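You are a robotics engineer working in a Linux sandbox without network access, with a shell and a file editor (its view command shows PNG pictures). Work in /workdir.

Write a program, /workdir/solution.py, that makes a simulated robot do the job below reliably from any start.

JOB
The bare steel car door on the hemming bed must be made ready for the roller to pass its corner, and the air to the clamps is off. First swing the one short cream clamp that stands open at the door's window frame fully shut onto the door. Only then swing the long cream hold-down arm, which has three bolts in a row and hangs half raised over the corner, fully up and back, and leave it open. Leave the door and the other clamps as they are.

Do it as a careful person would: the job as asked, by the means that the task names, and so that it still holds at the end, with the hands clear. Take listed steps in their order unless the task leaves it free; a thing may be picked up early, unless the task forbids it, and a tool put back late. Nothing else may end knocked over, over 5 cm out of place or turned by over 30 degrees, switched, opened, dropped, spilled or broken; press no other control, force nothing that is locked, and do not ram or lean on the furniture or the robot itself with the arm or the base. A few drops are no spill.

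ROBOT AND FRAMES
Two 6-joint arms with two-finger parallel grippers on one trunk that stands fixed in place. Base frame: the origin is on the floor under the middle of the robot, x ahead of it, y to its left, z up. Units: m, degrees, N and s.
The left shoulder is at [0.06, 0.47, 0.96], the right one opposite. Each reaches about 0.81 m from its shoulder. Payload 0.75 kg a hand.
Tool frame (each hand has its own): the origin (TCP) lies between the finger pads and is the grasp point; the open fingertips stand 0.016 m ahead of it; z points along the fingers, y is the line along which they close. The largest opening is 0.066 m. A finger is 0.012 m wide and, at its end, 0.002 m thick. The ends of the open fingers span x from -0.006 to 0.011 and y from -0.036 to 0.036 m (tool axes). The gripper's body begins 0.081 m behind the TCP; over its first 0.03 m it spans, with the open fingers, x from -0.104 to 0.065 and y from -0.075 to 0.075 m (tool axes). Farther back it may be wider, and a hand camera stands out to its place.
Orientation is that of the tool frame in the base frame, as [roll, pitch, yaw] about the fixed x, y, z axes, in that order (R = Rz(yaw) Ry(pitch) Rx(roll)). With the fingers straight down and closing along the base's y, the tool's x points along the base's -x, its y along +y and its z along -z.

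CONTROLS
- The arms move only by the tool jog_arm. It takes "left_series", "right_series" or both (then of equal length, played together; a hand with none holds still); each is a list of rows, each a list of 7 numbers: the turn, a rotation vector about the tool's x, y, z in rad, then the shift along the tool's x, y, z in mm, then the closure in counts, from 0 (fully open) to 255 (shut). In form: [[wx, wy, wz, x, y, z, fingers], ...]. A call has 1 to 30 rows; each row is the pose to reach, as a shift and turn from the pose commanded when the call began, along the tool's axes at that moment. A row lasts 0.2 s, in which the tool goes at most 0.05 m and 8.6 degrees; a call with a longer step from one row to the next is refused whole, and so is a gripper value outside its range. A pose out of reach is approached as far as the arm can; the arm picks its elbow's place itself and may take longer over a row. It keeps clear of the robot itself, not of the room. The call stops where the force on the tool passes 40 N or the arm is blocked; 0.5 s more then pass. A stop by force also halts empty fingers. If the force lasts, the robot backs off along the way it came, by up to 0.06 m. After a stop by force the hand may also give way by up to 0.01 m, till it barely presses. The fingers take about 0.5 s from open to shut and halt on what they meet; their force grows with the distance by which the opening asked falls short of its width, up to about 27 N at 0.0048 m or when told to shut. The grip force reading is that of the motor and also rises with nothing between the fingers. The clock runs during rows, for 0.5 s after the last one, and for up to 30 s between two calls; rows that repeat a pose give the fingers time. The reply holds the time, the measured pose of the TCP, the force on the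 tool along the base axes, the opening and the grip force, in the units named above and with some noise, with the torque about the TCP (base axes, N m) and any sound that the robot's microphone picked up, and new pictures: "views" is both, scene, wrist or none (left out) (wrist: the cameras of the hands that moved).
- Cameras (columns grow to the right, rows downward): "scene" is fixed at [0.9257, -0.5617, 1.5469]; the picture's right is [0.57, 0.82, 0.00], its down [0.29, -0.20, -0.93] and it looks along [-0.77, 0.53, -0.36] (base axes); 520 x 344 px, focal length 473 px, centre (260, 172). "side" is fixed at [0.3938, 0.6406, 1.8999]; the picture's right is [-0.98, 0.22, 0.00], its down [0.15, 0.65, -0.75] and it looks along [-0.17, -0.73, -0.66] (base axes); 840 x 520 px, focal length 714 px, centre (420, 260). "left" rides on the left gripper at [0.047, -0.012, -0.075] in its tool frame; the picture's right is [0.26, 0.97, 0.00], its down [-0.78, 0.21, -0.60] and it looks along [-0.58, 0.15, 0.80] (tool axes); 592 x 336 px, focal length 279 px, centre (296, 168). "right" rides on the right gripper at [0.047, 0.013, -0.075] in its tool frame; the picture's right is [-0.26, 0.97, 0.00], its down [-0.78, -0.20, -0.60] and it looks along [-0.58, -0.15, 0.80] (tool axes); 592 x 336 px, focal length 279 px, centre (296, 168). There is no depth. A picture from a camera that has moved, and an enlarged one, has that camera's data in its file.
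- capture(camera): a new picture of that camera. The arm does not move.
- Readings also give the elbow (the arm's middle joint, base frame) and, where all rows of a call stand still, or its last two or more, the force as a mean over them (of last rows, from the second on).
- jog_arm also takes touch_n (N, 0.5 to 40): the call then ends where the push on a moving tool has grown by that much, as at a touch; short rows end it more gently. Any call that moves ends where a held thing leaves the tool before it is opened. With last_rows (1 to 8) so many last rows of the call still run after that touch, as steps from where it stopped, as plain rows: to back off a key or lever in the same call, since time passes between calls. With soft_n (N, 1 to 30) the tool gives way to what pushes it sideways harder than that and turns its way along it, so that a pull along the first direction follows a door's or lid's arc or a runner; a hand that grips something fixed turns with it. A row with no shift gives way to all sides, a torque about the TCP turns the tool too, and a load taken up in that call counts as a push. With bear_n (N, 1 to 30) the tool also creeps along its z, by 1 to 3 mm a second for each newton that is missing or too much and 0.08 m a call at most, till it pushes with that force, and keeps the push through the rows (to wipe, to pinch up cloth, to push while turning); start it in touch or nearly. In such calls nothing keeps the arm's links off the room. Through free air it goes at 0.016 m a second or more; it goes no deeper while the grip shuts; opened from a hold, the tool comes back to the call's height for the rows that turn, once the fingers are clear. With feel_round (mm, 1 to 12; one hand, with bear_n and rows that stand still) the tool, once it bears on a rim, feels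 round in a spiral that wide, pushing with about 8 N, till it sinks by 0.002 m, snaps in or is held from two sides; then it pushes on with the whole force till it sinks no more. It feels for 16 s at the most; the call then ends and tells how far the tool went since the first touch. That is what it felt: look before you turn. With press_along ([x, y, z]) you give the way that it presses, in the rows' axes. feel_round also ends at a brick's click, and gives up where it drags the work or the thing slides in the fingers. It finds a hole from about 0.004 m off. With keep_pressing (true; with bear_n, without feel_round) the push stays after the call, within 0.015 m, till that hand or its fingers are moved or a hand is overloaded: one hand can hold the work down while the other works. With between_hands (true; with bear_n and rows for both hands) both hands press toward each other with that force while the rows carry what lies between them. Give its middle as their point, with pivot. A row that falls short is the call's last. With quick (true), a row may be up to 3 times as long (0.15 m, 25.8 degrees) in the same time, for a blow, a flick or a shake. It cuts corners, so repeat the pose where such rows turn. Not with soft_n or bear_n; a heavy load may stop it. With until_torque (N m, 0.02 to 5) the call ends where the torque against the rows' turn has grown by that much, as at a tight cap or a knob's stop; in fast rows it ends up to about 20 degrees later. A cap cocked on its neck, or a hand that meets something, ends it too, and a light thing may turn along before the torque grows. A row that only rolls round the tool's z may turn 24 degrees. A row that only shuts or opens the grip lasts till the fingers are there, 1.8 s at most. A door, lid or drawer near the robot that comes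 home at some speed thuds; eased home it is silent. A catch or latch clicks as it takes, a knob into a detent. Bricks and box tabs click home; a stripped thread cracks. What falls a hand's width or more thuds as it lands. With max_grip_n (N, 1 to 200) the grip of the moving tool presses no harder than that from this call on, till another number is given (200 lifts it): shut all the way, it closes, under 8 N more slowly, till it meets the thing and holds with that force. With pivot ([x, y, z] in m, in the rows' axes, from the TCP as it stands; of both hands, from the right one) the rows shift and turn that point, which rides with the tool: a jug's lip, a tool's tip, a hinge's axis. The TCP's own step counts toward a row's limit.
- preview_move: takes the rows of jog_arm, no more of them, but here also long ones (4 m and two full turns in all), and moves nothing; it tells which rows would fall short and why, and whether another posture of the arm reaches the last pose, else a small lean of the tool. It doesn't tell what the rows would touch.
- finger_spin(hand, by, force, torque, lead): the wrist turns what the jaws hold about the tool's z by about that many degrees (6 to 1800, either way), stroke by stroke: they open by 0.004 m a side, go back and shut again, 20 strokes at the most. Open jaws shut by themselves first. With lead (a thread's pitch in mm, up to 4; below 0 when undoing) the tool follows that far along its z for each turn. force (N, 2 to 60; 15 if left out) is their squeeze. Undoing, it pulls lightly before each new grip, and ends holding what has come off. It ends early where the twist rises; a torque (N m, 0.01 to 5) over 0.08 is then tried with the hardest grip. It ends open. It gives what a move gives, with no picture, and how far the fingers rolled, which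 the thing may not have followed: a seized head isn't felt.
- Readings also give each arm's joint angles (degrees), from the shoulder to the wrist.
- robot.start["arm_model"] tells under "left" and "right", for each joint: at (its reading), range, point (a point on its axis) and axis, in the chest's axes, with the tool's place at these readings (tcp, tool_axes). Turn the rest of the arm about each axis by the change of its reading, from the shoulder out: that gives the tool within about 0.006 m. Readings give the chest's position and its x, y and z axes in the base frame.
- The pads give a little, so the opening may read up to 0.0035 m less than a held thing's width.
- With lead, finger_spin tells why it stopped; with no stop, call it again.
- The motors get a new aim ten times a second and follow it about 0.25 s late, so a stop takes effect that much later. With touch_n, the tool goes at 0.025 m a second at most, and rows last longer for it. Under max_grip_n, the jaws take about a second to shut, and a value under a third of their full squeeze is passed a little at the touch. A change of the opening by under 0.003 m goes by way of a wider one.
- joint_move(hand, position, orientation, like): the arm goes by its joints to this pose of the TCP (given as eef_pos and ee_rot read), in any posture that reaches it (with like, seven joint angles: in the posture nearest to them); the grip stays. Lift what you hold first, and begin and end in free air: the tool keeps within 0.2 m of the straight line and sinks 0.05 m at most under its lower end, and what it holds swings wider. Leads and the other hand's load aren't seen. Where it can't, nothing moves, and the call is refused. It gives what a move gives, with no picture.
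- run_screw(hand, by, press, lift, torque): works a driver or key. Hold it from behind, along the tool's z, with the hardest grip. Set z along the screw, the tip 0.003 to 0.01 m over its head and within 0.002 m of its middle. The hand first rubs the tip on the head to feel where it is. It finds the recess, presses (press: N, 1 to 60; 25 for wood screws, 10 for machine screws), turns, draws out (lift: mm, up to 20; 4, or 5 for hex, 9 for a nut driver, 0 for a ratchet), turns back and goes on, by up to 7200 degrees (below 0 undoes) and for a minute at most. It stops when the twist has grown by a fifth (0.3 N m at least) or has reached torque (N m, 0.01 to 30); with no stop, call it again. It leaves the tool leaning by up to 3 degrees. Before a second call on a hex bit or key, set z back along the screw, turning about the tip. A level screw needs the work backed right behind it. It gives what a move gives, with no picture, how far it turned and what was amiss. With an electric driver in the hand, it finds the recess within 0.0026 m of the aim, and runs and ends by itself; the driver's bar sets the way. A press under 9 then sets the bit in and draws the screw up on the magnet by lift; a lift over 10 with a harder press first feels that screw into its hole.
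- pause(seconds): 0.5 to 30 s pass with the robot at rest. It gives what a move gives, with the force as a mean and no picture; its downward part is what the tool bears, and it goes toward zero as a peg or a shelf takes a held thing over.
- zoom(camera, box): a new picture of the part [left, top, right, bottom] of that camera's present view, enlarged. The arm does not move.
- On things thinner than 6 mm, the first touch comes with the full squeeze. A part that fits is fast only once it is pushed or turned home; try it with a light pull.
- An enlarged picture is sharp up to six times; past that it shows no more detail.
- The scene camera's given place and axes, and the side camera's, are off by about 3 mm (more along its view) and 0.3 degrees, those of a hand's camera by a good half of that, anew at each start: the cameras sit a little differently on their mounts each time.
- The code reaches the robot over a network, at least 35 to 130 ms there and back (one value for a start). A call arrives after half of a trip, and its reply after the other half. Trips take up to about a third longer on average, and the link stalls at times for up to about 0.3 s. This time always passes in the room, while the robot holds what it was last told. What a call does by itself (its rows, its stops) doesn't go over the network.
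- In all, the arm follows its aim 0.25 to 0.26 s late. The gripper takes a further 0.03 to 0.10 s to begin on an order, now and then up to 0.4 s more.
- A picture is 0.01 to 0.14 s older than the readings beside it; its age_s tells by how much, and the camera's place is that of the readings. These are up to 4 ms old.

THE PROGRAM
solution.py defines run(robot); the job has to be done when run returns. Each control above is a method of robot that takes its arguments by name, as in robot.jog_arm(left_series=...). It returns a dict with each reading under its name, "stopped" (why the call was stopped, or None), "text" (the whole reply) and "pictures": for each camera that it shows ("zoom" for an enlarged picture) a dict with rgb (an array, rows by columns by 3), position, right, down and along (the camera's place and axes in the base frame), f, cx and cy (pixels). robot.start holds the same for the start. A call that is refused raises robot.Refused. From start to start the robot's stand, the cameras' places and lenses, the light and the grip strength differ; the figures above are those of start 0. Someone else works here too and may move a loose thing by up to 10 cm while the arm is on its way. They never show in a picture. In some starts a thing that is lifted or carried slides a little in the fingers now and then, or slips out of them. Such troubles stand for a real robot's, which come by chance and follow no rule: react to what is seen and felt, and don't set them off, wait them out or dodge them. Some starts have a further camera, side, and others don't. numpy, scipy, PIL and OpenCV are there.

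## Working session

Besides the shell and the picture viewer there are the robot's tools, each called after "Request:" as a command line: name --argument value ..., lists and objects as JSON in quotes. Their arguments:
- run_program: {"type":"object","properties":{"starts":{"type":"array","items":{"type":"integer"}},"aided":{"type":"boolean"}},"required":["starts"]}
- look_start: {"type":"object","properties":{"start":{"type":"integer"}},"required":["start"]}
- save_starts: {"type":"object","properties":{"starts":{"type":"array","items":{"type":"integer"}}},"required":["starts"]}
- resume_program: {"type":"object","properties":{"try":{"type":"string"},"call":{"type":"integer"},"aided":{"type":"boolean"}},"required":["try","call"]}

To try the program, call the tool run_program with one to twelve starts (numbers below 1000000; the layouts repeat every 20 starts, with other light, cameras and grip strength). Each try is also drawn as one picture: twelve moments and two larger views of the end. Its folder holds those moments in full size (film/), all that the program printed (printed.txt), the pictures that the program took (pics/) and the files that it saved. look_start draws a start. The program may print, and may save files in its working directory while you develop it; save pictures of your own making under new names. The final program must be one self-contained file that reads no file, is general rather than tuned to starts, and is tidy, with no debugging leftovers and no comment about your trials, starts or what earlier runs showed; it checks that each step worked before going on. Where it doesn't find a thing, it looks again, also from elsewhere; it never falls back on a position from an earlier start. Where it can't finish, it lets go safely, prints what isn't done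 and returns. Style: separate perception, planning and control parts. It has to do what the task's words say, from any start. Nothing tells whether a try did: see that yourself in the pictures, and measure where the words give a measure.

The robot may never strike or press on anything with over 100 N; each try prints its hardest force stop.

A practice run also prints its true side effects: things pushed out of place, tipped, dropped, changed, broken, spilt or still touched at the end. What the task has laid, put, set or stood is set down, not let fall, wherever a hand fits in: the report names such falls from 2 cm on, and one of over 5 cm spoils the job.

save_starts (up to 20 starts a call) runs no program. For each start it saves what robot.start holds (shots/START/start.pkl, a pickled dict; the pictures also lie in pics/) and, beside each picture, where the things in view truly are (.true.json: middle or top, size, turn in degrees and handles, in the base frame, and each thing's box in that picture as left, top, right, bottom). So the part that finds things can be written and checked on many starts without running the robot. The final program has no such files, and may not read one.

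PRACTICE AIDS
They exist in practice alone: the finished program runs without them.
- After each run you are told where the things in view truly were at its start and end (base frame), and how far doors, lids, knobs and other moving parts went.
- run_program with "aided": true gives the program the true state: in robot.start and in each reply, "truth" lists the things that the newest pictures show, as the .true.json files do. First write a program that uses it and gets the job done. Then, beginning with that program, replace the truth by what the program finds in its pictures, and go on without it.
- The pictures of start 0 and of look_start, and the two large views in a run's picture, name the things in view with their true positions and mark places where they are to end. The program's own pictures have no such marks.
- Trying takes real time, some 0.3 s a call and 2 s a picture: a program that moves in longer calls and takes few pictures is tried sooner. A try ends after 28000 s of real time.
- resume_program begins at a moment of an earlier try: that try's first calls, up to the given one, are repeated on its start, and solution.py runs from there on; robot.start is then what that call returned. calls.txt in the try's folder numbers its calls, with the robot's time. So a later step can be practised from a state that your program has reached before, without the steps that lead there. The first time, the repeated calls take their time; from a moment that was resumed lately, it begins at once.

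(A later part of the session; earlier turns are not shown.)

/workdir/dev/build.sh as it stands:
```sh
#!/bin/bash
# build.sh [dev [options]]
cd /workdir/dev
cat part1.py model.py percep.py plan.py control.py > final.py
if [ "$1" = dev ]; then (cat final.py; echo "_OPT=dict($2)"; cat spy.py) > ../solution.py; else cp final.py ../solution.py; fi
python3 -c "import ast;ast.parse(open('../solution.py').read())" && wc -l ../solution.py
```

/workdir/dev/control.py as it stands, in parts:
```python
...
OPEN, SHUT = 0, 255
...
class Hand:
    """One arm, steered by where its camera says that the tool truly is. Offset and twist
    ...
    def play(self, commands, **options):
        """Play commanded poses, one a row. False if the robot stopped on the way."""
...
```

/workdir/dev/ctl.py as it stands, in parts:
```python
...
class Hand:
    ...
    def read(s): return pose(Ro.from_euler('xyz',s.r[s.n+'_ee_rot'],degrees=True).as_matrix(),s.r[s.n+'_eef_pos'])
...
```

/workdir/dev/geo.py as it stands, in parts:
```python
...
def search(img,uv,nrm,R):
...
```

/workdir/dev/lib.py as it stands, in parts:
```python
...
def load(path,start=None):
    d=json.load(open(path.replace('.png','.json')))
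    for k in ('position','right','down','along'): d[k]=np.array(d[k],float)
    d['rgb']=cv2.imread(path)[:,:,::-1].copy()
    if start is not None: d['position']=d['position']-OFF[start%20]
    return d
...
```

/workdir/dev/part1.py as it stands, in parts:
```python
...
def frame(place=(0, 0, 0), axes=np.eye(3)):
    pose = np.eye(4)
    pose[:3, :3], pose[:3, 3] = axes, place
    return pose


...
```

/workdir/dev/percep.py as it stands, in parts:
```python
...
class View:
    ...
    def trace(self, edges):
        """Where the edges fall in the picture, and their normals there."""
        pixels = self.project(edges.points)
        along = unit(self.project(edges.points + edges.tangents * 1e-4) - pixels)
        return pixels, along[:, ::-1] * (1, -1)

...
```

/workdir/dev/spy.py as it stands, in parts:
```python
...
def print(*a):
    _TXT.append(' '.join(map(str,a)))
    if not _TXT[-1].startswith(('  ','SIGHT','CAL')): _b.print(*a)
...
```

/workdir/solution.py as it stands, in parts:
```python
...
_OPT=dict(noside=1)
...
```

Request:
run_program --starts '[10,7,12,16,17,6]' --aided true

```text
start 10: the program ran to its end; ended at 103 s after 53 calls; force stops 0; side effects: none; picture: runs/010_start10/film.png
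truly, at the start (base frame, m): pillar clamp middle [0.334, 0.114, 1.01], turned to 100.0 degrees (shut 0.0, open 100.0); long hold-down arm middle [0.396, -0.198, 1.138], turned to 56.0 degrees (shut 0.0, open 95.0); roof edge clamp middle [0.496, 0.372, 0.979], turned to -0.2 degrees (shut 0.0, open 100.0); left guide roller middle [0.15, 0.825, 0.993], turned to -0.0 degrees (shut 0.0, open 360.0)
truly, at the end (base frame, m): pillar clamp middle [0.385, 0.1, 0.978], turned to 0.1 degrees (shut 0.0, open 100.0); long hold-down arm middle [0.396, -0.289, 1.126], turned to 95.0 degrees (shut 0.0, open 95.0); roof edge clamp middle [0.496, 0.372, 0.979], turned to -0.1 degrees (shut 0.0, open 100.0); left guide roller middle [0.15, 0.825, 0.993], turned to -0.0 degrees (shut 0.0, open 360.0); left guide roller middle [0.03, 0.794, 0.974], turned to 0.0 degrees (shut 0.0, open 360.0)
truly, parts that move: pillar clamp turns from 0 (shut) to 100 (open) degrees: 100 at the start, 0.1 to 100 on the way, 0.1 at the end; long hold-down arm turns from 0 (shut) to 95 (open) degrees: 56 at the start, 55.6 to 95 on the way, 95 at the end; roof edge clamp turns from 0 (shut) to 100 (open) degrees: -0.2 at the start, -0.2 to -0.1 on the way, -0.1 at the end; left guide roller turns from 0 (shut) to 360 (open) degrees: -0 at the start, -0 to -0 on the way, -0 at the end; left guide roller turns from 0 (shut) to 360 (open) degrees: -0 at the start, -0 to -0 on the way, -0 at the end; left guide roller turns from 0 (shut) to 360 (open) degrees: 0 at the start, 0 to 0 on the way, 0 at the end
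Done: the clamp is shut, the hold-down arm is open and the hands are clear.
SUM stops [] Fmax {'left': 25, 'right': 28} sights l56/0.66 p99/0.65 r0/0.75 p99/0.71 p-1/0.65 l56/0.68 l56/0.66 l95/0.63

start 7: the program ran to its end; ended at 104 s after 58 calls; force stops 0; side effects: none; picture: runs/010_start7/film.png
truly, at the start (base frame, m): pillar clamp middle [0.384, 0.114, 1.01], turned to 100.0 degrees (shut 0.0, open 100.0); long hold-down arm middle [0.446, -0.198, 1.138], turned to 56.0 degrees (shut 0.0, open 95.0); roof edge clamp middle [0.546, 0.372, 0.979], turned to -0.2 degrees (shut 0.0, open 100.0); right guide roller middle [0.12, -0.83, 0.987], turned to -0.0 degrees (shut 0.0, open 360.0)
truly, at the end (base frame, m): pillar clamp middle [0.435, 0.1, 0.978], turned to 0.1 degrees (shut 0.0, open 100.0); long hold-down arm middle [0.446, -0.289, 1.126], turned to 95.0 degrees (shut 0.0, open 95.0); roof edge clamp middle [0.546, 0.372, 0.979], turned to -0.1 degrees (shut 0.0, open 100.0); right guide roller middle [0.12, -0.83, 0.987], turned to -0.0 degrees (shut 0.0, open 360.0)
truly, parts that move: pillar clamp turns from 0 (shut) to 100 (open) degrees: 100 at the start, 0.1 to 100 on the way, 0.1 at the end; long hold-down arm turns from 0 (shut) to 95 (open) degrees: 56 at the start, 55.6 to 95 on the way, 95 at the end; roof edge clamp turns from 0 (shut) to 100 (open) degrees: -0.2 at the start, -0.2 to -0.1 on the way, -0.1 at the end; right guide roller turns from 0 (shut) to 360 (open) degrees: -0 at the start, -0 to -0 on the way, -0 at the end; hinge side clamp turns from 0 (shut) to 100 (open) degrees: 0.2 at the start, 0.2 to 0.2 on the way, 0.2 at the end
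Done: the clamp is shut, the hold-down arm is open and the hands are clear.
SUM stops [] Fmax {'left': 35, 'right': 32} sights l56/0.69 p100/0.81 r0/0.74 p100/0.69 p-1/0.66 l56/0.61 l56/0.60 l95/0.53

start 12: the program ran to its end; ended at 106 s after 57 calls; force stops 0; side effects: none; picture: runs/010_start12/film.png
truly, at the start (base frame, m): pillar clamp middle [0.334, 0.114, 1.01], turned to 100.0 degrees (shut 0.0, open 100.0); long hold-down arm middle [0.396, -0.198, 1.138], turned to 56.0 degrees (shut 0.0, open 95.0); roof edge clamp middle [0.496, 0.372, 0.979], turned to -0.2 degrees (shut 0.0, open 100.0)
truly, at the end (base frame, m): pillar clamp middle [0.385, 0.1, 0.978], turned to 0.1 degrees (shut 0.0, open 100.0); long hold-down arm middle [0.396, -0.289, 1.126], turned to 95.0 degrees (shut 0.0, open 95.0); roof edge clamp middle [0.496, 0.372, 0.979], turned to -0.1 degrees (shut 0.0, open 100.0); right guide roller middle [0.07, -0.83, 0.987], turned to -0.0 degrees (shut 0.0, open 360.0)
truly, parts that move: pillar clamp turns from 0 (shut) to 100 (open) degrees: 100 at the start, 0.1 to 100 on the way, 0.1 at the end; long hold-down arm turns from 0 (shut) to 95 (open) degrees: 56 at the start, 55.6 to 95 on the way, 95 at the end; roof edge clamp turns from 0 (shut) to 100 (open) degrees: -0.2 at the start, -0.2 to -0.1 on the way, -0.1 at the end; hinge side clamp turns from 0 (shut) to 100 (open) degrees: 0.2 at the start, 0.2 to 0.2 on the way, 0.2 at the end; right guide roller turns from 0 (shut) to 360 (open) degrees: -0 at the start, -0 to -0 on the way, -0 at the end
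Done: the clamp is shut, the hold-down arm is open and the hands are clear.
SUM stops [] Fmax {'left': 30, 'right': 25} sights l56/0.47 p100/0.64 r-1/0.62 f-0/0.68 p100/0.75 p-1/0.72 l56/0.63 l56/0.62 l95/0.58

start 16: the program ran to its end; ended at 104 s after 54 calls; force stops 0; side effects: none; picture: runs/010_start16/film.png
truly, at the start (base frame, m): pillar clamp middle [0.334, 0.114, 1.01], turned to 100.0 degrees (shut 0.0, open 100.0); long hold-down arm middle [0.396, -0.198, 1.138], turned to 56.0 degrees (shut 0.0, open 95.0); roof edge clamp middle [0.496, 0.372, 0.979], turned to -0.2 degrees (shut 0.0, open 100.0); left guide roller middle [0.15, 0.825, 0.993], turned to -0.0 degrees (shut 0.0, open 360.0); left guide roller middle [0.09, 0.8, 0.982], turned to 0.0 degrees (shut 0.0, open 360.0)
truly, at the end (base frame, m): pillar clamp middle [0.385, 0.1, 0.978], turned to 0.1 degrees (shut 0.0, open 100.0); long hold-down arm middle [0.396, -0.289, 1.126], turned to 95.0 degrees (shut 0.0, open 95.0); roof edge clamp middle [0.496, 0.372, 0.979], turned to -0.1 degrees (shut 0.0, open 100.0); left guide roller middle [0.09, 0.8, 0.982], turned to 0.0 degrees (shut 0.0, open 360.0); left guide roller middle [0.15, 0.825, 0.993], turned to -0.0 degrees (shut 0.0, open 360.0); left guide roller middle [0.03, 0.794, 0.974], turned to 0.0 degrees (shut 0.0, open 360.0)
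truly, parts that move: pillar clamp turns from 0 (shut) to 100 (open) degrees: 100 at the start, 0.1 to 100 on the way, 0.1 at the end; long hold-down arm turns from 0 (shut) to 95 (open) degrees: 56 at the start, 55.6 to 95 on the way, 95 at the end; roof edge clamp turns from 0 (shut) to 100 (open) degrees: -0.2 at the start, -0.2 to -0.1 on the way, -0.1 at the end; left guide roller turns from 0 (shut) to 360 (open) degrees: -0 at the start, -0 to -0 on the way, -0 at the end; left guide roller turns from 0 (shut) to 360 (open) degrees: 0 at the start, 0 to 0 on the way, 0 at the end; left guide roller turns from 0 (shut) to 360 (open) degrees: 0 at the start, 0 to 0 on the way, 0 at the end; hinge side clamp turns from 0 (shut) to 100 (open) degrees: 0.2 at the start, 0.2 to 0.2 on the way, 0.2 at the end
Done: the clamp is shut, the hold-down arm is open and the hands are clear.
SUM stops [] Fmax {'left': 30, 'right': 27} sights l56/0.66 p100/0.73 r0/0.70 p100/0.74 p-1/0.75 l56/0.63 l56/0.67 l95/0.63

start 17: the program ran to its end; ended at 112 s after 57 calls; force stops 0; side effects: none; picture: runs/010_start17/film.png
truly, at the start (base frame, m): pillar clamp middle [0.334, 0.114, 1.01], turned to 100.0 degrees (shut 0.0, open 100.0); long hold-down arm middle [0.396, -0.198, 1.138], turned to 56.0 degrees (shut 0.0, open 95.0); roof edge clamp middle [0.496, 0.372, 0.979], turned to -0.2 degrees (shut 0.0, open 100.0)
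truly, at the end (base frame, m): pillar clamp middle [0.385, 0.1, 0.978], turned to 0.1 degrees (shut 0.0, open 100.0); long hold-down arm middle [0.396, -0.289, 1.126], turned to 95.0 degrees (shut 0.0, open 95.0); roof edge clamp middle [0.496, 0.372, 0.979], turned to -0.1 degrees (shut 0.0, open 100.0); right guide roller middle [0.07, -0.83, 0.987], turned to -0.0 degrees (shut 0.0, open 360.0)
truly, parts that move: pillar clamp turns from 0 (shut) to 100 (open) degrees: 100 at the start, 0.1 to 100 on the way, 0.1 at the end; long hold-down arm turns from 0 (shut) to 95 (open) degrees: 56 at the start, 55.6 to 95 on the way, 95 at the end; roof edge clamp turns from 0 (shut) to 100 (open) degrees: -0.2 at the start, -0.2 to -0.1 on the way, -0.1 at the end; hinge side clamp turns from 0 (shut) to 100 (open) degrees: 0.2 at the start, 0.2 to 0.3 on the way, 0.3 at the end; right guide roller turns from 0 (shut) to 360 (open) degrees: -0 at the start, -0 to -0 on the way, -0 at the end
Done: the clamp is shut, the hold-down arm is open and the hands are clear.
SUM stops [] Fmax {'left': 29, 'right': 29} sights l56/0.61 p100/0.71 r-0/0.68 f0/0.69 p101/0.80 p-1/0.73 l56/0.61 l55/0.63 l95/0.57

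start 6: the program ran to its end; ended at 109 s after 58 calls; force stops 0; side effects: none; picture: runs/010_start6/film.png
truly, at the start (base frame, m): pillar clamp middle [0.334, 0.064, 1.01], turned to 100.0 degrees (shut 0.0, open 100.0); long hold-down arm middle [0.396, -0.248, 1.138], turned to 56.0 degrees (shut 0.0, open 95.0); roof edge clamp middle [0.496, 0.322, 0.979], turned to -0.2 degrees (shut 0.0, open 100.0); left guide roller middle [0.09, 0.75, 0.982], turned to 0.0 degrees (shut 0.0, open 360.0); left guide roller middle [0.03, 0.744, 0.974], turned to 0.0 degrees (shut 0.0, open 360.0); frame clamp middle [0.699, 0.56, 0.988], turned to -0.2 degrees (shut 0.0, open 100.0)
truly, at the end (base frame, m): pillar clamp middle [0.385, 0.05, 0.978], turned to 0.1 degrees (shut 0.0, open 100.0); long hold-down arm middle [0.396, -0.339, 1.126], turned to 95.0 degrees (shut 0.0, open 95.0); left guide roller middle [0.09, 0.75, 0.982], turned to 0.0 degrees (shut 0.0, open 360.0); roof edge clamp middle [0.496, 0.322, 0.979], turned to -0.1 degrees (shut 0.0, open 100.0); left guide roller middle [0.03, 0.744, 0.974], turned to 0.0 degrees (shut 0.0, open 360.0); left guide roller middle [-0.03, 0.737, 0.962], turned to 0.0 degrees (shut 0.0, open 360.0)
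truly, parts that move: pillar clamp turns from 0 (shut) to 100 (open) degrees: 100 at the start, 0.1 to 100 on the way, 0.1 at the end; long hold-down arm turns from 0 (shut) to 95 (open) degrees: 56 at the start, 55.3 to 95 on the way, 95 at the end; roof edge clamp turns from 0 (shut) to 100 (open) degrees: -0.2 at the start, -0.2 to -0.1 on the way, -0.1 at the end; left guide roller turns from 0 (shut) to 360 (open) degrees: 0 at the start, 0 to 0 on the way, 0 at the end; left guide roller turns from 0 (shut) to 360 (open) degrees: 0 at the start, 0 to 0 on the way, 0 at the end; frame clamp turns from 0 (shut) to 100 (open) degrees: -0.2 at the start, -0.2 to -0.2 on the way, -0.2 at the end; left guide roller turns from 0 (shut) to 360 (open) degrees: 0 at the start, 0 to 0 on the way, 0 at the end; hinge side clamp turns from 0 (shut) to 100 (open) degrees: 0.2 at the start, 0.2 to 0.2 on the way, 0.2 at the end
Done: the clamp is shut, the hold-down arm is open and the hands are clear.
SUM stops [] Fmax {'left': 24, 'right': 27} sights l56/0.61 p99/0.55 r0/0.83 p100/0.70 p-0/0.59 l56/0.60 l56/0.60 l95/0.58
```

```bash
cd /workdir/dev; cat > stats.py <<'E'
import glob,sys,re,pickle,numpy as np,collections
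F=collections.defaultdict(list)
for run in sorted(sum([glob.glob(f'../runs/{p}_start*') for p in sys.argv[1:]],[])):
    L=open(run+'/trace.txt').read().split('\n'); side=None; A={'l':[],'r':[]}; W=[]; cal=[]
    for l in L:
        if re.match(r'  [lr] ',l): side=l[2]; 
        m=re.match(r'\s+angle (\S+) off \[(.*)\]',l)
        if m: A[side].append([float(m[1])]+list(map(float,m[2].split())))
        if l.startswith('  r') and 'swing' in l: W.append(float(re.search(r'w([\d.]+)',l.split('F ')[1])[1]))
        if l.startswith('CAL'): v=np.array(re.findall(r'-?\d+\.?\d*',l),float); cal.append('%.0f/%.0f'%(np.linalg.norm(v[:3]),np.linalg.norm(v[3:])))
    a,b=np.array(A['l']),np.array(A['r'])
    print(run[8:],'clamp stall %.1f lat %.1f..%.1f |'%(a[-1,0],a[:,2].min(),a[:,2].max()),'arm stall %.1f off %.1f w %.1f..%.1f'%(b[-1,0],np.linalg.norm(b[:,1:],axis=1).max(),min(W),max(W)),cal)
    for l in pickle.load(open(run+'/log.pkl','rb')):
        if l[0]=='play': F[l[1][0]+' '+'<'.join(l[2])].append(np.linalg.norm(l[5]))
for k,v in F.items(): print('%-36s n%3d mean %.0f max %.0f'%(k,len(v),np.mean(v),max(v)))
E
python3 stats.py 010; grep -n "F 3[0-9]" ../runs/010_start7/trace.txt | cut -c1-170
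cat >> spy.py <<'E'
_N={}
def _once(k,n=1):
    _N[k]=_N.get(k,0)+1; return _N[k]==n
if _OPT.get('faults'):
    _push=push_clamp
    def push_clamp(hand,plan,angle):
        if _once('push'): hand.offset=hand.offset+0.024*plan.hinge[:3,1]; print('FAULT lateral miss')
        return _push(hand,plan,angle)
    _follow=Hand.follow
    def _follow2(h,path,step,dwell=0):
        if h.side=='right' and len(path)==10:
            if _once('stop',1):
                print('FAULT stop'); cmds=[frame(h.lead-h.offset)@p@inv(h.twist) for p in path]; return h.play(cmds,touch_n=6)
            if _once('slip',2): print('FAULT slip'); h.closure=OPEN; h.play([h.commanded]*3)
        return _follow(h,path,step,dwell)
    Hand.follow=_follow2
E
./build.sh dev "nofixed=1,faults=1"
```

```text
010_start10 clamp stall 1.6 lat -1.5..0.4 | arm stall 96.4 off 5.4 w 28.5..29.1 ['8/1', '8/1', '9/3', '11/3', '9/3']
010_start12 clamp stall 2.8 lat -2.7..0.8 | arm stall 96.4 off 9.6 w 28.3..29.1 ['6/3', '4/3', '8/5', '12/5', '8/5']
010_start16 clamp stall -2.0 lat -2.0..1.3 | arm stall 96.0 off 5.3 w 28.7..29.8 ['10/4', '8/4', '13/5', '12/5', '14/5']
010_start17 clamp stall 0.8 lat -4.3..0.7 | arm stall 95.4 off 1.4 w 28.2..28.7 ['10/2', '8/3', '9/1', '10/2', '9/1']
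010_start6 clamp stall -0.4 lat -5.1..1.4 | arm stall 96.2 off 2.9 w 27.9..28.8 ['6/2', '6/2', '12/5', '7/5', '13/5']
010_start7 clamp stall 0.6 lat -2.1..0.7 | arm stall 97.4 off 15.2 w 28.1..28.8 ['13/2', '13/3', '18/5', '9/4', '20/5']
l follow<move<shut_open_clamp        n 12 mean 12 max 19
l follow<move<inspect                n 14 mean 16 max 24
l follow<move<push_clamp             n 21 mean 17 max 35
l grip<push_clamp<work               n 12 mean 8 max 26
l follow<swing<push_clamp            n 63 mean 18 max 24
r follow<move<open_hold_down         n 12 mean 10 max 17
r follow<move<inspect                n 12 mean 16 max 18
r follow<move<raise_hold_down        n 35 mean 13 max 32
r grip<raise_hold_down<work          n 12 mean 6 max 12
r follow<swing<raise_hold_down       n 58 mean 17 max 31
32:  l follow<move<push_clamp       n9  t 42.1 at [ 463.5   87.4 1108.2] err [-0.6 -1.2 -1.1] [0.6 0.4 0.2] F 35 [-20.9  22.1 -16.5] w0.1 
43:  r follow<move<raise_hold_down  n7  t 64.2 at [ 369.4 -155.2 1226.5] err [-2.4  2.9 -2.7] [-0.4 -0.   0.3] F 32 [-10.8 -23.3 -19.8] w66.0 
51:  r follow<swing<raise_hold_down n10 t 78.4 at [ 444.6 -200.  1210.3] err [-1.7 17.4 -1.7] [-2.  -0.8  2.1] F 31 [10.3 24.7 15.1] w28.8 
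911 ../solution.py
```

Request:
run_program --starts '[0,1,2]' --aided true

```text
start 0: the program ran to its end; ended at 2 s after 1 calls; force stops 0; side effects: none; picture: runs/011_start0/film.png
truly, at the start (base frame, m): pillar clamp middle [0.334, 0.064, 1.01], turned to 100.0 degrees (shut 0.0, open 100.0); long hold-down arm middle [0.396, -0.248, 1.138], turned to 56.0 degrees (shut 0.0, open 95.0); roof edge clamp middle [0.496, 0.322, 0.979], turned to -0.2 degrees (shut 0.0, open 100.0); left guide roller middle [0.15, 0.775, 0.993], turned to -0.0 degrees (shut 0.0, open 360.0); left guide roller middle [0.09, 0.75, 0.982], turned to 0.0 degrees (shut 0.0, open 360.0); left guide roller middle [0.03, 0.744, 0.974], turned to 0.0 degrees (shut 0.0, open 360.0); frame clamp middle [0.699, 0.56, 0.988], turned to -0.2 degrees (shut 0.0, open 100.0)
truly, at the end (base frame, m): pillar clamp middle [0.334, 0.064, 1.01], turned to 100.0 degrees (shut 0.0, open 100.0); long hold-down arm middle [0.396, -0.248, 1.138], turned to 56.0 degrees (shut 0.0, open 95.0); roof edge clamp middle [0.496, 0.322, 0.979], turned to -0.2 degrees (shut 0.0, open 100.0); left guide roller middle [0.15, 0.775, 0.993], turned to -0.0 degrees (shut 0.0, open 360.0); left guide roller middle [0.09, 0.75, 0.982], turned to 0.0 degrees (shut 0.0, open 360.0); left guide roller middle [0.03, 0.744, 0.974], turned to 0.0 degrees (shut 0.0, open 360.0); frame clamp middle [0.699, 0.56, 0.988], turned to -0.2 degrees (shut 0.0, open 100.0)
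truly, parts that move: pillar clamp turns from 0 (shut) to 100 (open) degrees: 100 at the start, 100 to 100 on the way, 100 at the end; long hold-down arm turns from 0 (shut) to 95 (open) degrees: 56 at the start, 56 to 56 on the way, 56 at the end; roof edge clamp turns from 0 (shut) to 100 (open) degrees: -0.2 at the start, -0.2 to -0.2 on the way, -0.2 at the end; left guide roller turns from 0 (shut) to 360 (open) degrees: -0 at the start, -0 to -0 on the way, -0 at the end; left guide roller turns from 0 (shut) to 360 (open) degrees: 0 at the start, 0 to 0 on the way, 0 at the end; left guide roller turns from 0 (shut) to 360 (open) degrees: 0 at the start, 0 to 0 on the way, 0 at the end; frame clamp turns from 0 (shut) to 100 (open) degrees: -0.2 at the start, -0.2 to -0.2 on the way, -0.2 at the end
Not done: shutting the open clamp and swinging the hold-down arm back (the right hand fell 0.050 m short of its goal).
SUM stops [] Fmax {'left': 0, 'right': 15} sights

start 1: the program ran to its end; ended at 2 s after 1 calls; force stops 0; side effects: none; picture: runs/011_start1/film.png
truly, at the start (base frame, m): pillar clamp middle [0.384, 0.114, 1.01], turned to 100.0 degrees (shut 0.0, open 100.0); long hold-down arm middle [0.446, -0.198, 1.138], turned to 56.0 degrees (shut 0.0, open 95.0); roof edge clamp middle [0.546, 0.372, 0.979], turned to -0.2 degrees (shut 0.0, open 100.0); left guide roller middle [0.08, 0.794, 0.974], turned to 0.0 degrees (shut 0.0, open 360.0); right guide roller middle [0.12, -0.83, 0.987], turned to -0.0 degrees (shut 0.0, open 360.0)
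truly, at the end (base frame, m): pillar clamp middle [0.384, 0.114, 1.01], turned to 100.0 degrees (shut 0.0, open 100.0); long hold-down arm middle [0.446, -0.198, 1.138], turned to 56.0 degrees (shut 0.0, open 95.0); roof edge clamp middle [0.546, 0.372, 0.979], turned to -0.2 degrees (shut 0.0, open 100.0); left guide roller middle [0.08, 0.794, 0.974], turned to 0.0 degrees (shut 0.0, open 360.0)
truly, parts that move: pillar clamp turns from 0 (shut) to 100 (open) degrees: 100 at the start, 100 to 100 on the way, 100 at the end; long hold-down arm turns from 0 (shut) to 95 (open) degrees: 56 at the start, 56 to 56 on the way, 56 at the end; roof edge clamp turns from 0 (shut) to 100 (open) degrees: -0.2 at the start, -0.2 to -0.2 on the way, -0.2 at the end; left guide roller turns from 0 (shut) to 360 (open) degrees: 0 at the start, 0 to 0 on the way, 0 at the end; right guide roller turns from 0 (shut) to 360 (open) degrees: -0 at the start, -0 to -0 on the way, -0 at the end
Not done: shutting the open clamp and swinging the hold-down arm back (the right hand fell 0.052 m short of its goal).
SUM stops [] Fmax {'left': 0, 'right': 20} sights

start 2: the program ran to its end; ended at 2 s after 1 calls; force stops 0; side effects: none; picture: runs/011_start2/film.png
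truly, at the start (base frame, m): pillar clamp middle [0.334, 0.114, 1.01], turned to 100.0 degrees (shut 0.0, open 100.0); long hold-down arm middle [0.396, -0.198, 1.138], turned to 56.0 degrees (shut 0.0, open 95.0); roof edge clamp middle [0.496, 0.372, 0.979], turned to -0.2 degrees (shut 0.0, open 100.0); left guide roller middle [0.15, 0.825, 0.993], turned to -0.0 degrees (shut 0.0, open 360.0); left guide roller middle [0.09, 0.8, 0.982], turned to 0.0 degrees (shut 0.0, open 360.0)
truly, at the end (base frame, m): pillar clamp middle [0.334, 0.114, 1.01], turned to 100.0 degrees (shut 0.0, open 100.0); long hold-down arm middle [0.396, -0.198, 1.138], turned to 56.0 degrees (shut 0.0, open 95.0); roof edge clamp middle [0.496, 0.372, 0.979], turned to -0.2 degrees (shut 0.0, open 100.0); left guide roller middle [0.15, 0.825, 0.993], turned to -0.0 degrees (shut 0.0, open 360.0); left guide roller middle [0.09, 0.8, 0.982], turned to 0.0 degrees (shut 0.0, open 360.0)
truly, parts that move: pillar clamp turns from 0 (shut) to 100 (open) degrees: 100 at the start, 100 to 100 on the way, 100 at the end; long hold-down arm turns from 0 (shut) to 95 (open) degrees: 56 at the start, 56 to 56 on the way, 56 at the end; roof edge clamp turns from 0 (shut) to 100 (open) degrees: -0.2 at the start, -0.2 to -0.2 on the way, -0.2 at the end; left guide roller turns from 0 (shut) to 360 (open) degrees: -0 at the start, -0 to -0 on the way, -0 at the end; left guide roller turns from 0 (shut) to 360 (open) degrees: 0 at the start, 0 to 0 on the way, 0 at the end
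Not done: shutting the open clamp and swinging the hold-down arm back (the right hand fell 0.052 m short of its goal).
SUM stops [] Fmax {'left': 0, 'right': 20} sights
```

```bash
cd /workdir/dev; cut -c1-200 ../runs/011_start0/trace.txt; python3 -c "
import pickle
for l in pickle.load(open('../runs/011_start0/log.pkl','rb')): print(l[6])
s=pickle.load(open('../shots/0/start.pkl','rb')); print(s['arm_model']['right'])"; sed -n '1p;38,75p' ../runs/010_start7/trace.txt | cut -c1-175
```

```text
  r follow<_follow2<move         n12 t  2.4 at [ 184.2 -330.6 1288.1] err [ 24.2 -30.6 -31.9] [-0.2  4.2  0.4] F 15 [ -0.4  -5.3 -14.5] w65.9 
Not done: shutting the open clamp and swinging the hold-down arm back (the right hand fell 0.050 m short of its goal).
[69.0, -22.5, 0.0, 66.7, -24.0, 125.6, 52.6]
{'at': [0.06, -19.24, 0.0, 90.71, 0.05, 108.88, -0.19], 'range': [[-175.0, 175.0], [-104.0, 70.0], [0.0, 0.0], [2.0, 178.0], [-175.0, 175.0], [-105.0, 126.0], [-175.0, 175.0]], 'point': [[0.06, -0.47, -0.0481], [0.06, -0.47, 0.0], [0.06, -0.47, 0.0], [0.0173, -0.47, 0.3029], [0.207, -0.4699, 0.3664], [0.3018, -0.4698, 0.3982], [0.3012, -0.4697, 0.2935]], 'axis': [[0.0, 0.0, 1.0], [-0.001, 1.0, 0.0], [0.0, 0.0, 0.0], [-0.001, 1.0, 0.0], [0.9481, 0.0009, 0.3178], [-0.0013, 1.0, 0.0009], [-0.0061, 0.0009, -1.0]], 'slides': [False, False, False, False, False, False, False], 'tcp': [0.3006, -0.4696, 0.1985], 'tool_axes': [[-1.0, -0.0038, 0.0053], [-0.0038, 1.0, 0.0009], [-0.0053, 0.0009, -1.0]]}
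SIGHT long h fixed ang 56.1 true 56.0 m 0.69 ev 320 OK hinge [ 402.7 -228.7  996.2] moved [-2.5  4.9  2.7] [0.  0.1 0.1] 3.6s
  l follow<move<shut_open_clamp  n15 t 53.5 at [ 213.7  470.3 1177.6] err [ 2.5  0.2 -1.9] [0.2 0.2 0.1] F 9 [ 7.6 -1.6  4.9] w65.5 
  r follow<move<open_hold_down   n8  t 55.6 at [ 241.2 -330.1 1221.3] err [-1.6 -1.2 -4.9] [-0.8 -0.   0.4] F 12 [ -0.5  -3.9 -11.5] w66.0 
  r follow<move<inspect          n7  t 57.6 at [ 251.4 -198.2 1193.6] err [-1.3 -2.2 -2.6] [-1.  -0.  -0.1] F 18 [ -3.  -12.6 -13. ] w66.0 
SIGHT long h hand ang 56.3 true 55.6 m 0.61 ev 277 OK hinge [ 378.5 -213.3  995.3] moved [-24.2  15.4  -0.9] [ 3.6  2.5 -2.1] 3.4s
CAL right [15.1 -8.1 -6. ] [ 2.4 -2.5 -3.4]
  r follow<move<raise_hold_down  n7  t 64.2 at [ 369.4 -155.2 1226.5] err [-2.4  2.9 -2.7] [-0.4 -0.   0.3] F 32 [-10.8 -23.3 -19.8] w66.0 
SIGHT long h hand ang 56.3 true 55.6 m 0.60 ev 110 OK hinge [ 392.7 -209.   995.1] moved [13.6 -4.1 -2.6] [-0.6 -0.8  1.5] 1.6s
CAL right [ 6. -6. -3.] [ 2.6 -1.2 -2.2]
  r follow<move<raise_hold_down  n7  t 68.5 at [ 408.9 -158.4 1202.9] err [  0.6   8.3 -13.2] [-1.9  1.   0.1] F 18 [ 5.6 16.5  4.8] w66.0 
  r follow<move<raise_hold_down  n4  t 69.9 at [ 409.4 -164.  1209.9] err [  1.5   9.4 -16.8] [-2.4  0.8  0.4] F 8 [-0.2  1.3 -7.6] w66.0 
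  r follow<move<raise_hold_down  n7  t 71.9 at [ 442.9 -181.1 1211.1] err [-1.6  1.1 -2.3] [-0.6  0.1  0. ] F 7 [-5.2 -4.2 -1.8] w66.0 
  r follow<move<raise_hold_down  n4  t 73.3 at [ 444.9 -177.5 1205.8] err [-1.3  0.3 -0.9] [-0.6  0.3  0.1] F 8 [-5.  -6.6 -1.1] w66.0 
  r grip<raise_hold_down<work    n3  t 75.8 at [ 445.2 -176.4 1205.5] err [-1.   1.4 -1.2] [-0.4  0.   0. ] F 4 [-1.5 -3.3  0.6] w28.2 
  r follow<swing<raise_hold_down n10 t 78.4 at [ 444.6 -200.  1210.3] err [-1.7 17.4 -1.7] [-2.  -0.8  2.1] F 31 [10.3 24.7 15.1] w28.8 
      angle 63.2 off [0.2 0.4 3.3]
  r follow<swing<raise_hold_down n10 t 81.0 at [ 444.  -248.6 1213.3] err [-2.3  8.6  3.7] [-0.9 -0.8  1.2] F 20 [ 2.8 14.4 13.8] w28.2 
      angle 76.2 off [-1.1  1.1  6.6]
  r follow<swing<raise_hold_down n10 t 83.6 at [ 443.8 -294.7 1206.7] err [-2.6  1.2  7.1] [ 0.3 -0.7 -0. ] F 16 [-4.8  6.5 13.6] w28.2 
      angle 88.6 off [-3.2  1.3 10.2]
  r follow<swing<raise_hold_down n4  t 85.0 at [ 444.  -311.8 1201.8] err [-2.4 -1.1  8.2] [ 0.7 -0.6 -0.4] F 15 [-6.2  3.9 12.8] w28.1 
      angle 93.2 off [-4.7  1.2 11.5]
  r follow<swing<raise_hold_down n1  t 85.8 at [ 444.1 -315.4 1200.6] err [-2.3 -1.   8.7] [ 0.5 -0.8 -0.6] F 14 [-6.6  2.8 12. ] w28.1 
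      angle 94.0 off [-5.6  1.1 11.5]
  r follow<swing<raise_hold_down n1  t 86.6 at [ 444.1 -320.2 1198.5] err [-2.3 -2.2  8.3] [ 0.5 -0.8 -1. ] F 14 [-6.6  2.1 12.3] w28.1 
      angle 95.4 off [-5.8  1.1 11.6]
  r follow<swing<raise_hold_down n1  t 87.5 at [ 444.3 -322.6 1197.8] err [-2.1 -1.1  9.4] [ 0.6 -1.1 -0.5] F 14 [-4.1  3.9 12.7] w28.2 
      angle 96.0 off [-6.3  0.9 11.9]
  r follow<swing<raise_hold_down n1  t 88.3 at [ 444.4 -323.1 1198.1] err [-2.   2.  11.6] [ 0.3 -1.4  0.1] F 18 [ 0.7  8.5 15.8] w28.6 
      angle 96.2 off [-6.1  0.8 12.5]
  r follow<swing<raise_hold_down n1  t 89.3 at [ 444.5 -324.1 1198.7] err [-1.9  4.5 14.2] [ 0.1 -2.1  1.1] F 21 [ 5.7 11.8 16.5] w28.6 
      angle 96.4 off [-6.5  0.7 13.4]
  r follow<swing<raise_hold_down n1  t 90.1 at [ 444.6 -324.5 1198.8] err [-1.8  7.5 16.3] [-0.5 -2.5  1.4] F 28 [10.3 15.  21.8] w28.8 
      angle 96.4 off [-6.9  0.6 13.5]
  r follow<swing<raise_hold_down n2  t 91.1 at [ 443.9 -323.3 1197.9] err [-2.5  1.  11. ] [ 0.8 -1.9  0.6] F 3 [-1.  -2.5  1.6] w28.5 
  r grip<raise_hold_down<work    n3  t 92.4 at [ 444.7 -324.1 1189.9] err [-1.7  0.2  3. ] [ 0.1 -0.2  0.1] F 4 [-4.3 -0.9 -0.9] w66.1 
      angle 97.4 off [-3.2  0.5  6.3]
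  r follow<move<raise_hold_down  n11 t 95.2 at [ 385.5 -323.5 1211.5] err [ 3.3  3.3 -3.8] [-0.5  0.6 -0. ] F 13 [10.6  5.3  6.3] w66.1 
  r follow<move<inspect          n10 t 97.8 at [ 247.  -274.1 1201.1] err [-1.  -1.3 -2. ] [-0.5 -0.3 -0.2] F 17 [ -1.4  -9.2 -14.3] w66.1 
```

```bash
cd /workdir/dev; ls; cat build.sh; cat plan.py
```

```text
ar.json
arm.pkl
ba.py
ba2.py
ba3.py
build.sh
cl.json
clamp.pkl
control.py
ctl.py
final.py
fit.py
geo.py
lib.py
model.py
part1.py
percep.py
percep_old.py
plan.py
spy.py
stats.py
t1.py
t2.py
t3.py
t4.py
t5.py
t6.py
t7.py
tri1.py
#!/bin/bash
# build.sh [dev [options]]
cd /workdir/dev
cat part1.py model.py percep.py plan.py control.py > final.py
if [ "$1" = dev ]; then (cat final.py; echo "_OPT=dict($2)"; cat spy.py) > ../solution.py; else cp final.py ../solution.py; fi
python3 -c "import ast;ast.parse(open('../solution.py').read())" && wc -l ../solution.py


# ------------------------------------------------------------------------------ planning

FINGERTIP = np.array([2.5, 0, 16]) * MM
PUSH_POINT = np.array([74, 0, 21]) * MM
GRIP_ON_BLOCK = PLATE @ frame(np.array([-8, 3, 24]) * MM) @ turn(Y, 180)
BLOCK_WIDTHS = (0.021, 0.034)


def pitched(place, pitch):
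    """A tool pose whose fingers point along x, pitched below the level, and close along y."""
    return frame(place) @ turn(Y, 90 + pitch)


def straight(start, goal, step):
    """Poses along the straight line to the goal, at most a step and 6 degrees apart."""
    shift, spin = goal[:3, 3] - start[:3, 3], rotation_vector(goal @ inv(start))
    count = int(max(norm(shift) / step, np.degrees(norm(spin)) / 6)) + 1
    return [nudged(start, part * shift, part * spin, start[:3, 3])
            for part in np.arange(1, count + 1) / count]


def survey_pose(side):
    """High over the robot's own stand, with the hand's camera looking out over the bed."""
    return pitched((0.16, 0.3 if side == "left" else -0.3, 1.32), 65)


class Plan:
    """Tool poses for bringing a mechanism's lever to its goal angle. The hand comes in by
    the gate, looks from the viewpoints, and moves the lever through the on_lever poses."""

    def __init__(self, mechanism, bed, goal):
        self.mechanism, self.hinge, self.goal = mechanism, bed @ mechanism.mount, goal
        self.side = "left" if self.hinge[1, 3] > 0 else "right"

    def on_lever(self, angle, gap=0):
        raise NotImplementedError

    def angle_at(self, pose):
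        """The lever angle at which the plan brings the tool nearest to this pose."""
        angles = np.arange(-30, self.mechanism.travel + 30, 0.2)
        return min(angles, key=lambda angle: norm((self.on_lever(angle) - pose)[:3, 3]))

    @property
    def degrees_per_metre(self):
        """How the lever's angle changes as the tool moves toward the goal."""
        toward_goal = np.sign(self.goal - self.mechanism.travel / 2)
        return toward_goal / norm((self.on_lever(1) - self.on_lever(0))[:3, 3])


class ClampPlan(Plan):
    """Push a short clamp shut with the tips of the shut fingers."""

    def __init__(self, clamp, bed):
        super().__init__(clamp, bed, goal=0)
        self.gate = self.hinge @ pitched((-0.11, 0, 0.165), 70)

    def viewpoints(self, angle):
        behind = [pitched((-0.115, 0, 0.11), 70), pitched((-0.105, 0, 0.085), 65),
                  pitched((-0.125, 0.03, 0.13), 72), pitched((-0.125, -0.03, 0.13), 72)]
        above = [pitched((-0.05, 0, 0.135), 80)]
        return [self.hinge @ pose for pose in (behind + above if angle > 45 else above + behind)]

    def on_lever(self, angle, gap=0):
        tip = apply(swung(angle), PUSH_POINT + gap * Z)
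        return self.hinge @ pitched(tip, 70 - 0.15 * angle) @ frame(-FINGERTIP)

    def lifted(self, pose):
        """Straight above the pose, out of the lever's sweep."""
        return frame((self.hinge[2, 3] + 0.135 - pose[2, 3]) * Z) @ pose


class HoldDownPlan(Plan):
    """Swing the hold-down arm back, holding the block that bears its three bolts."""

    def __init__(self, bed):
        super().__init__(HOLD_DOWN, bed, goal=HOLD_DOWN.travel)
        self.bed = bed
        self.gate = bed @ pitched((-0.16, -0.1, 0.23), 65)

    def viewpoints(self, angle):
        lever_aside = 0.145 - 0.002 * angle
        places = (-0.15, 0, 0.2), (-0.17, 0.04, 0.22), (-0.17, -0.04, 0.18), (-0.13, 0, 0.17)
        return [self.bed @ pitched(place + lever_aside * Y, 65) for place in places]

    def on_lever(self, angle, gap=0):
        return self.hinge @ swung(angle) @ GRIP_ON_BLOCK @ frame(-gap * Z)

    def block_viewpoint(self, angle):
        return self.on_lever(angle, gap=0.07) @ turn(Y, 25)
```

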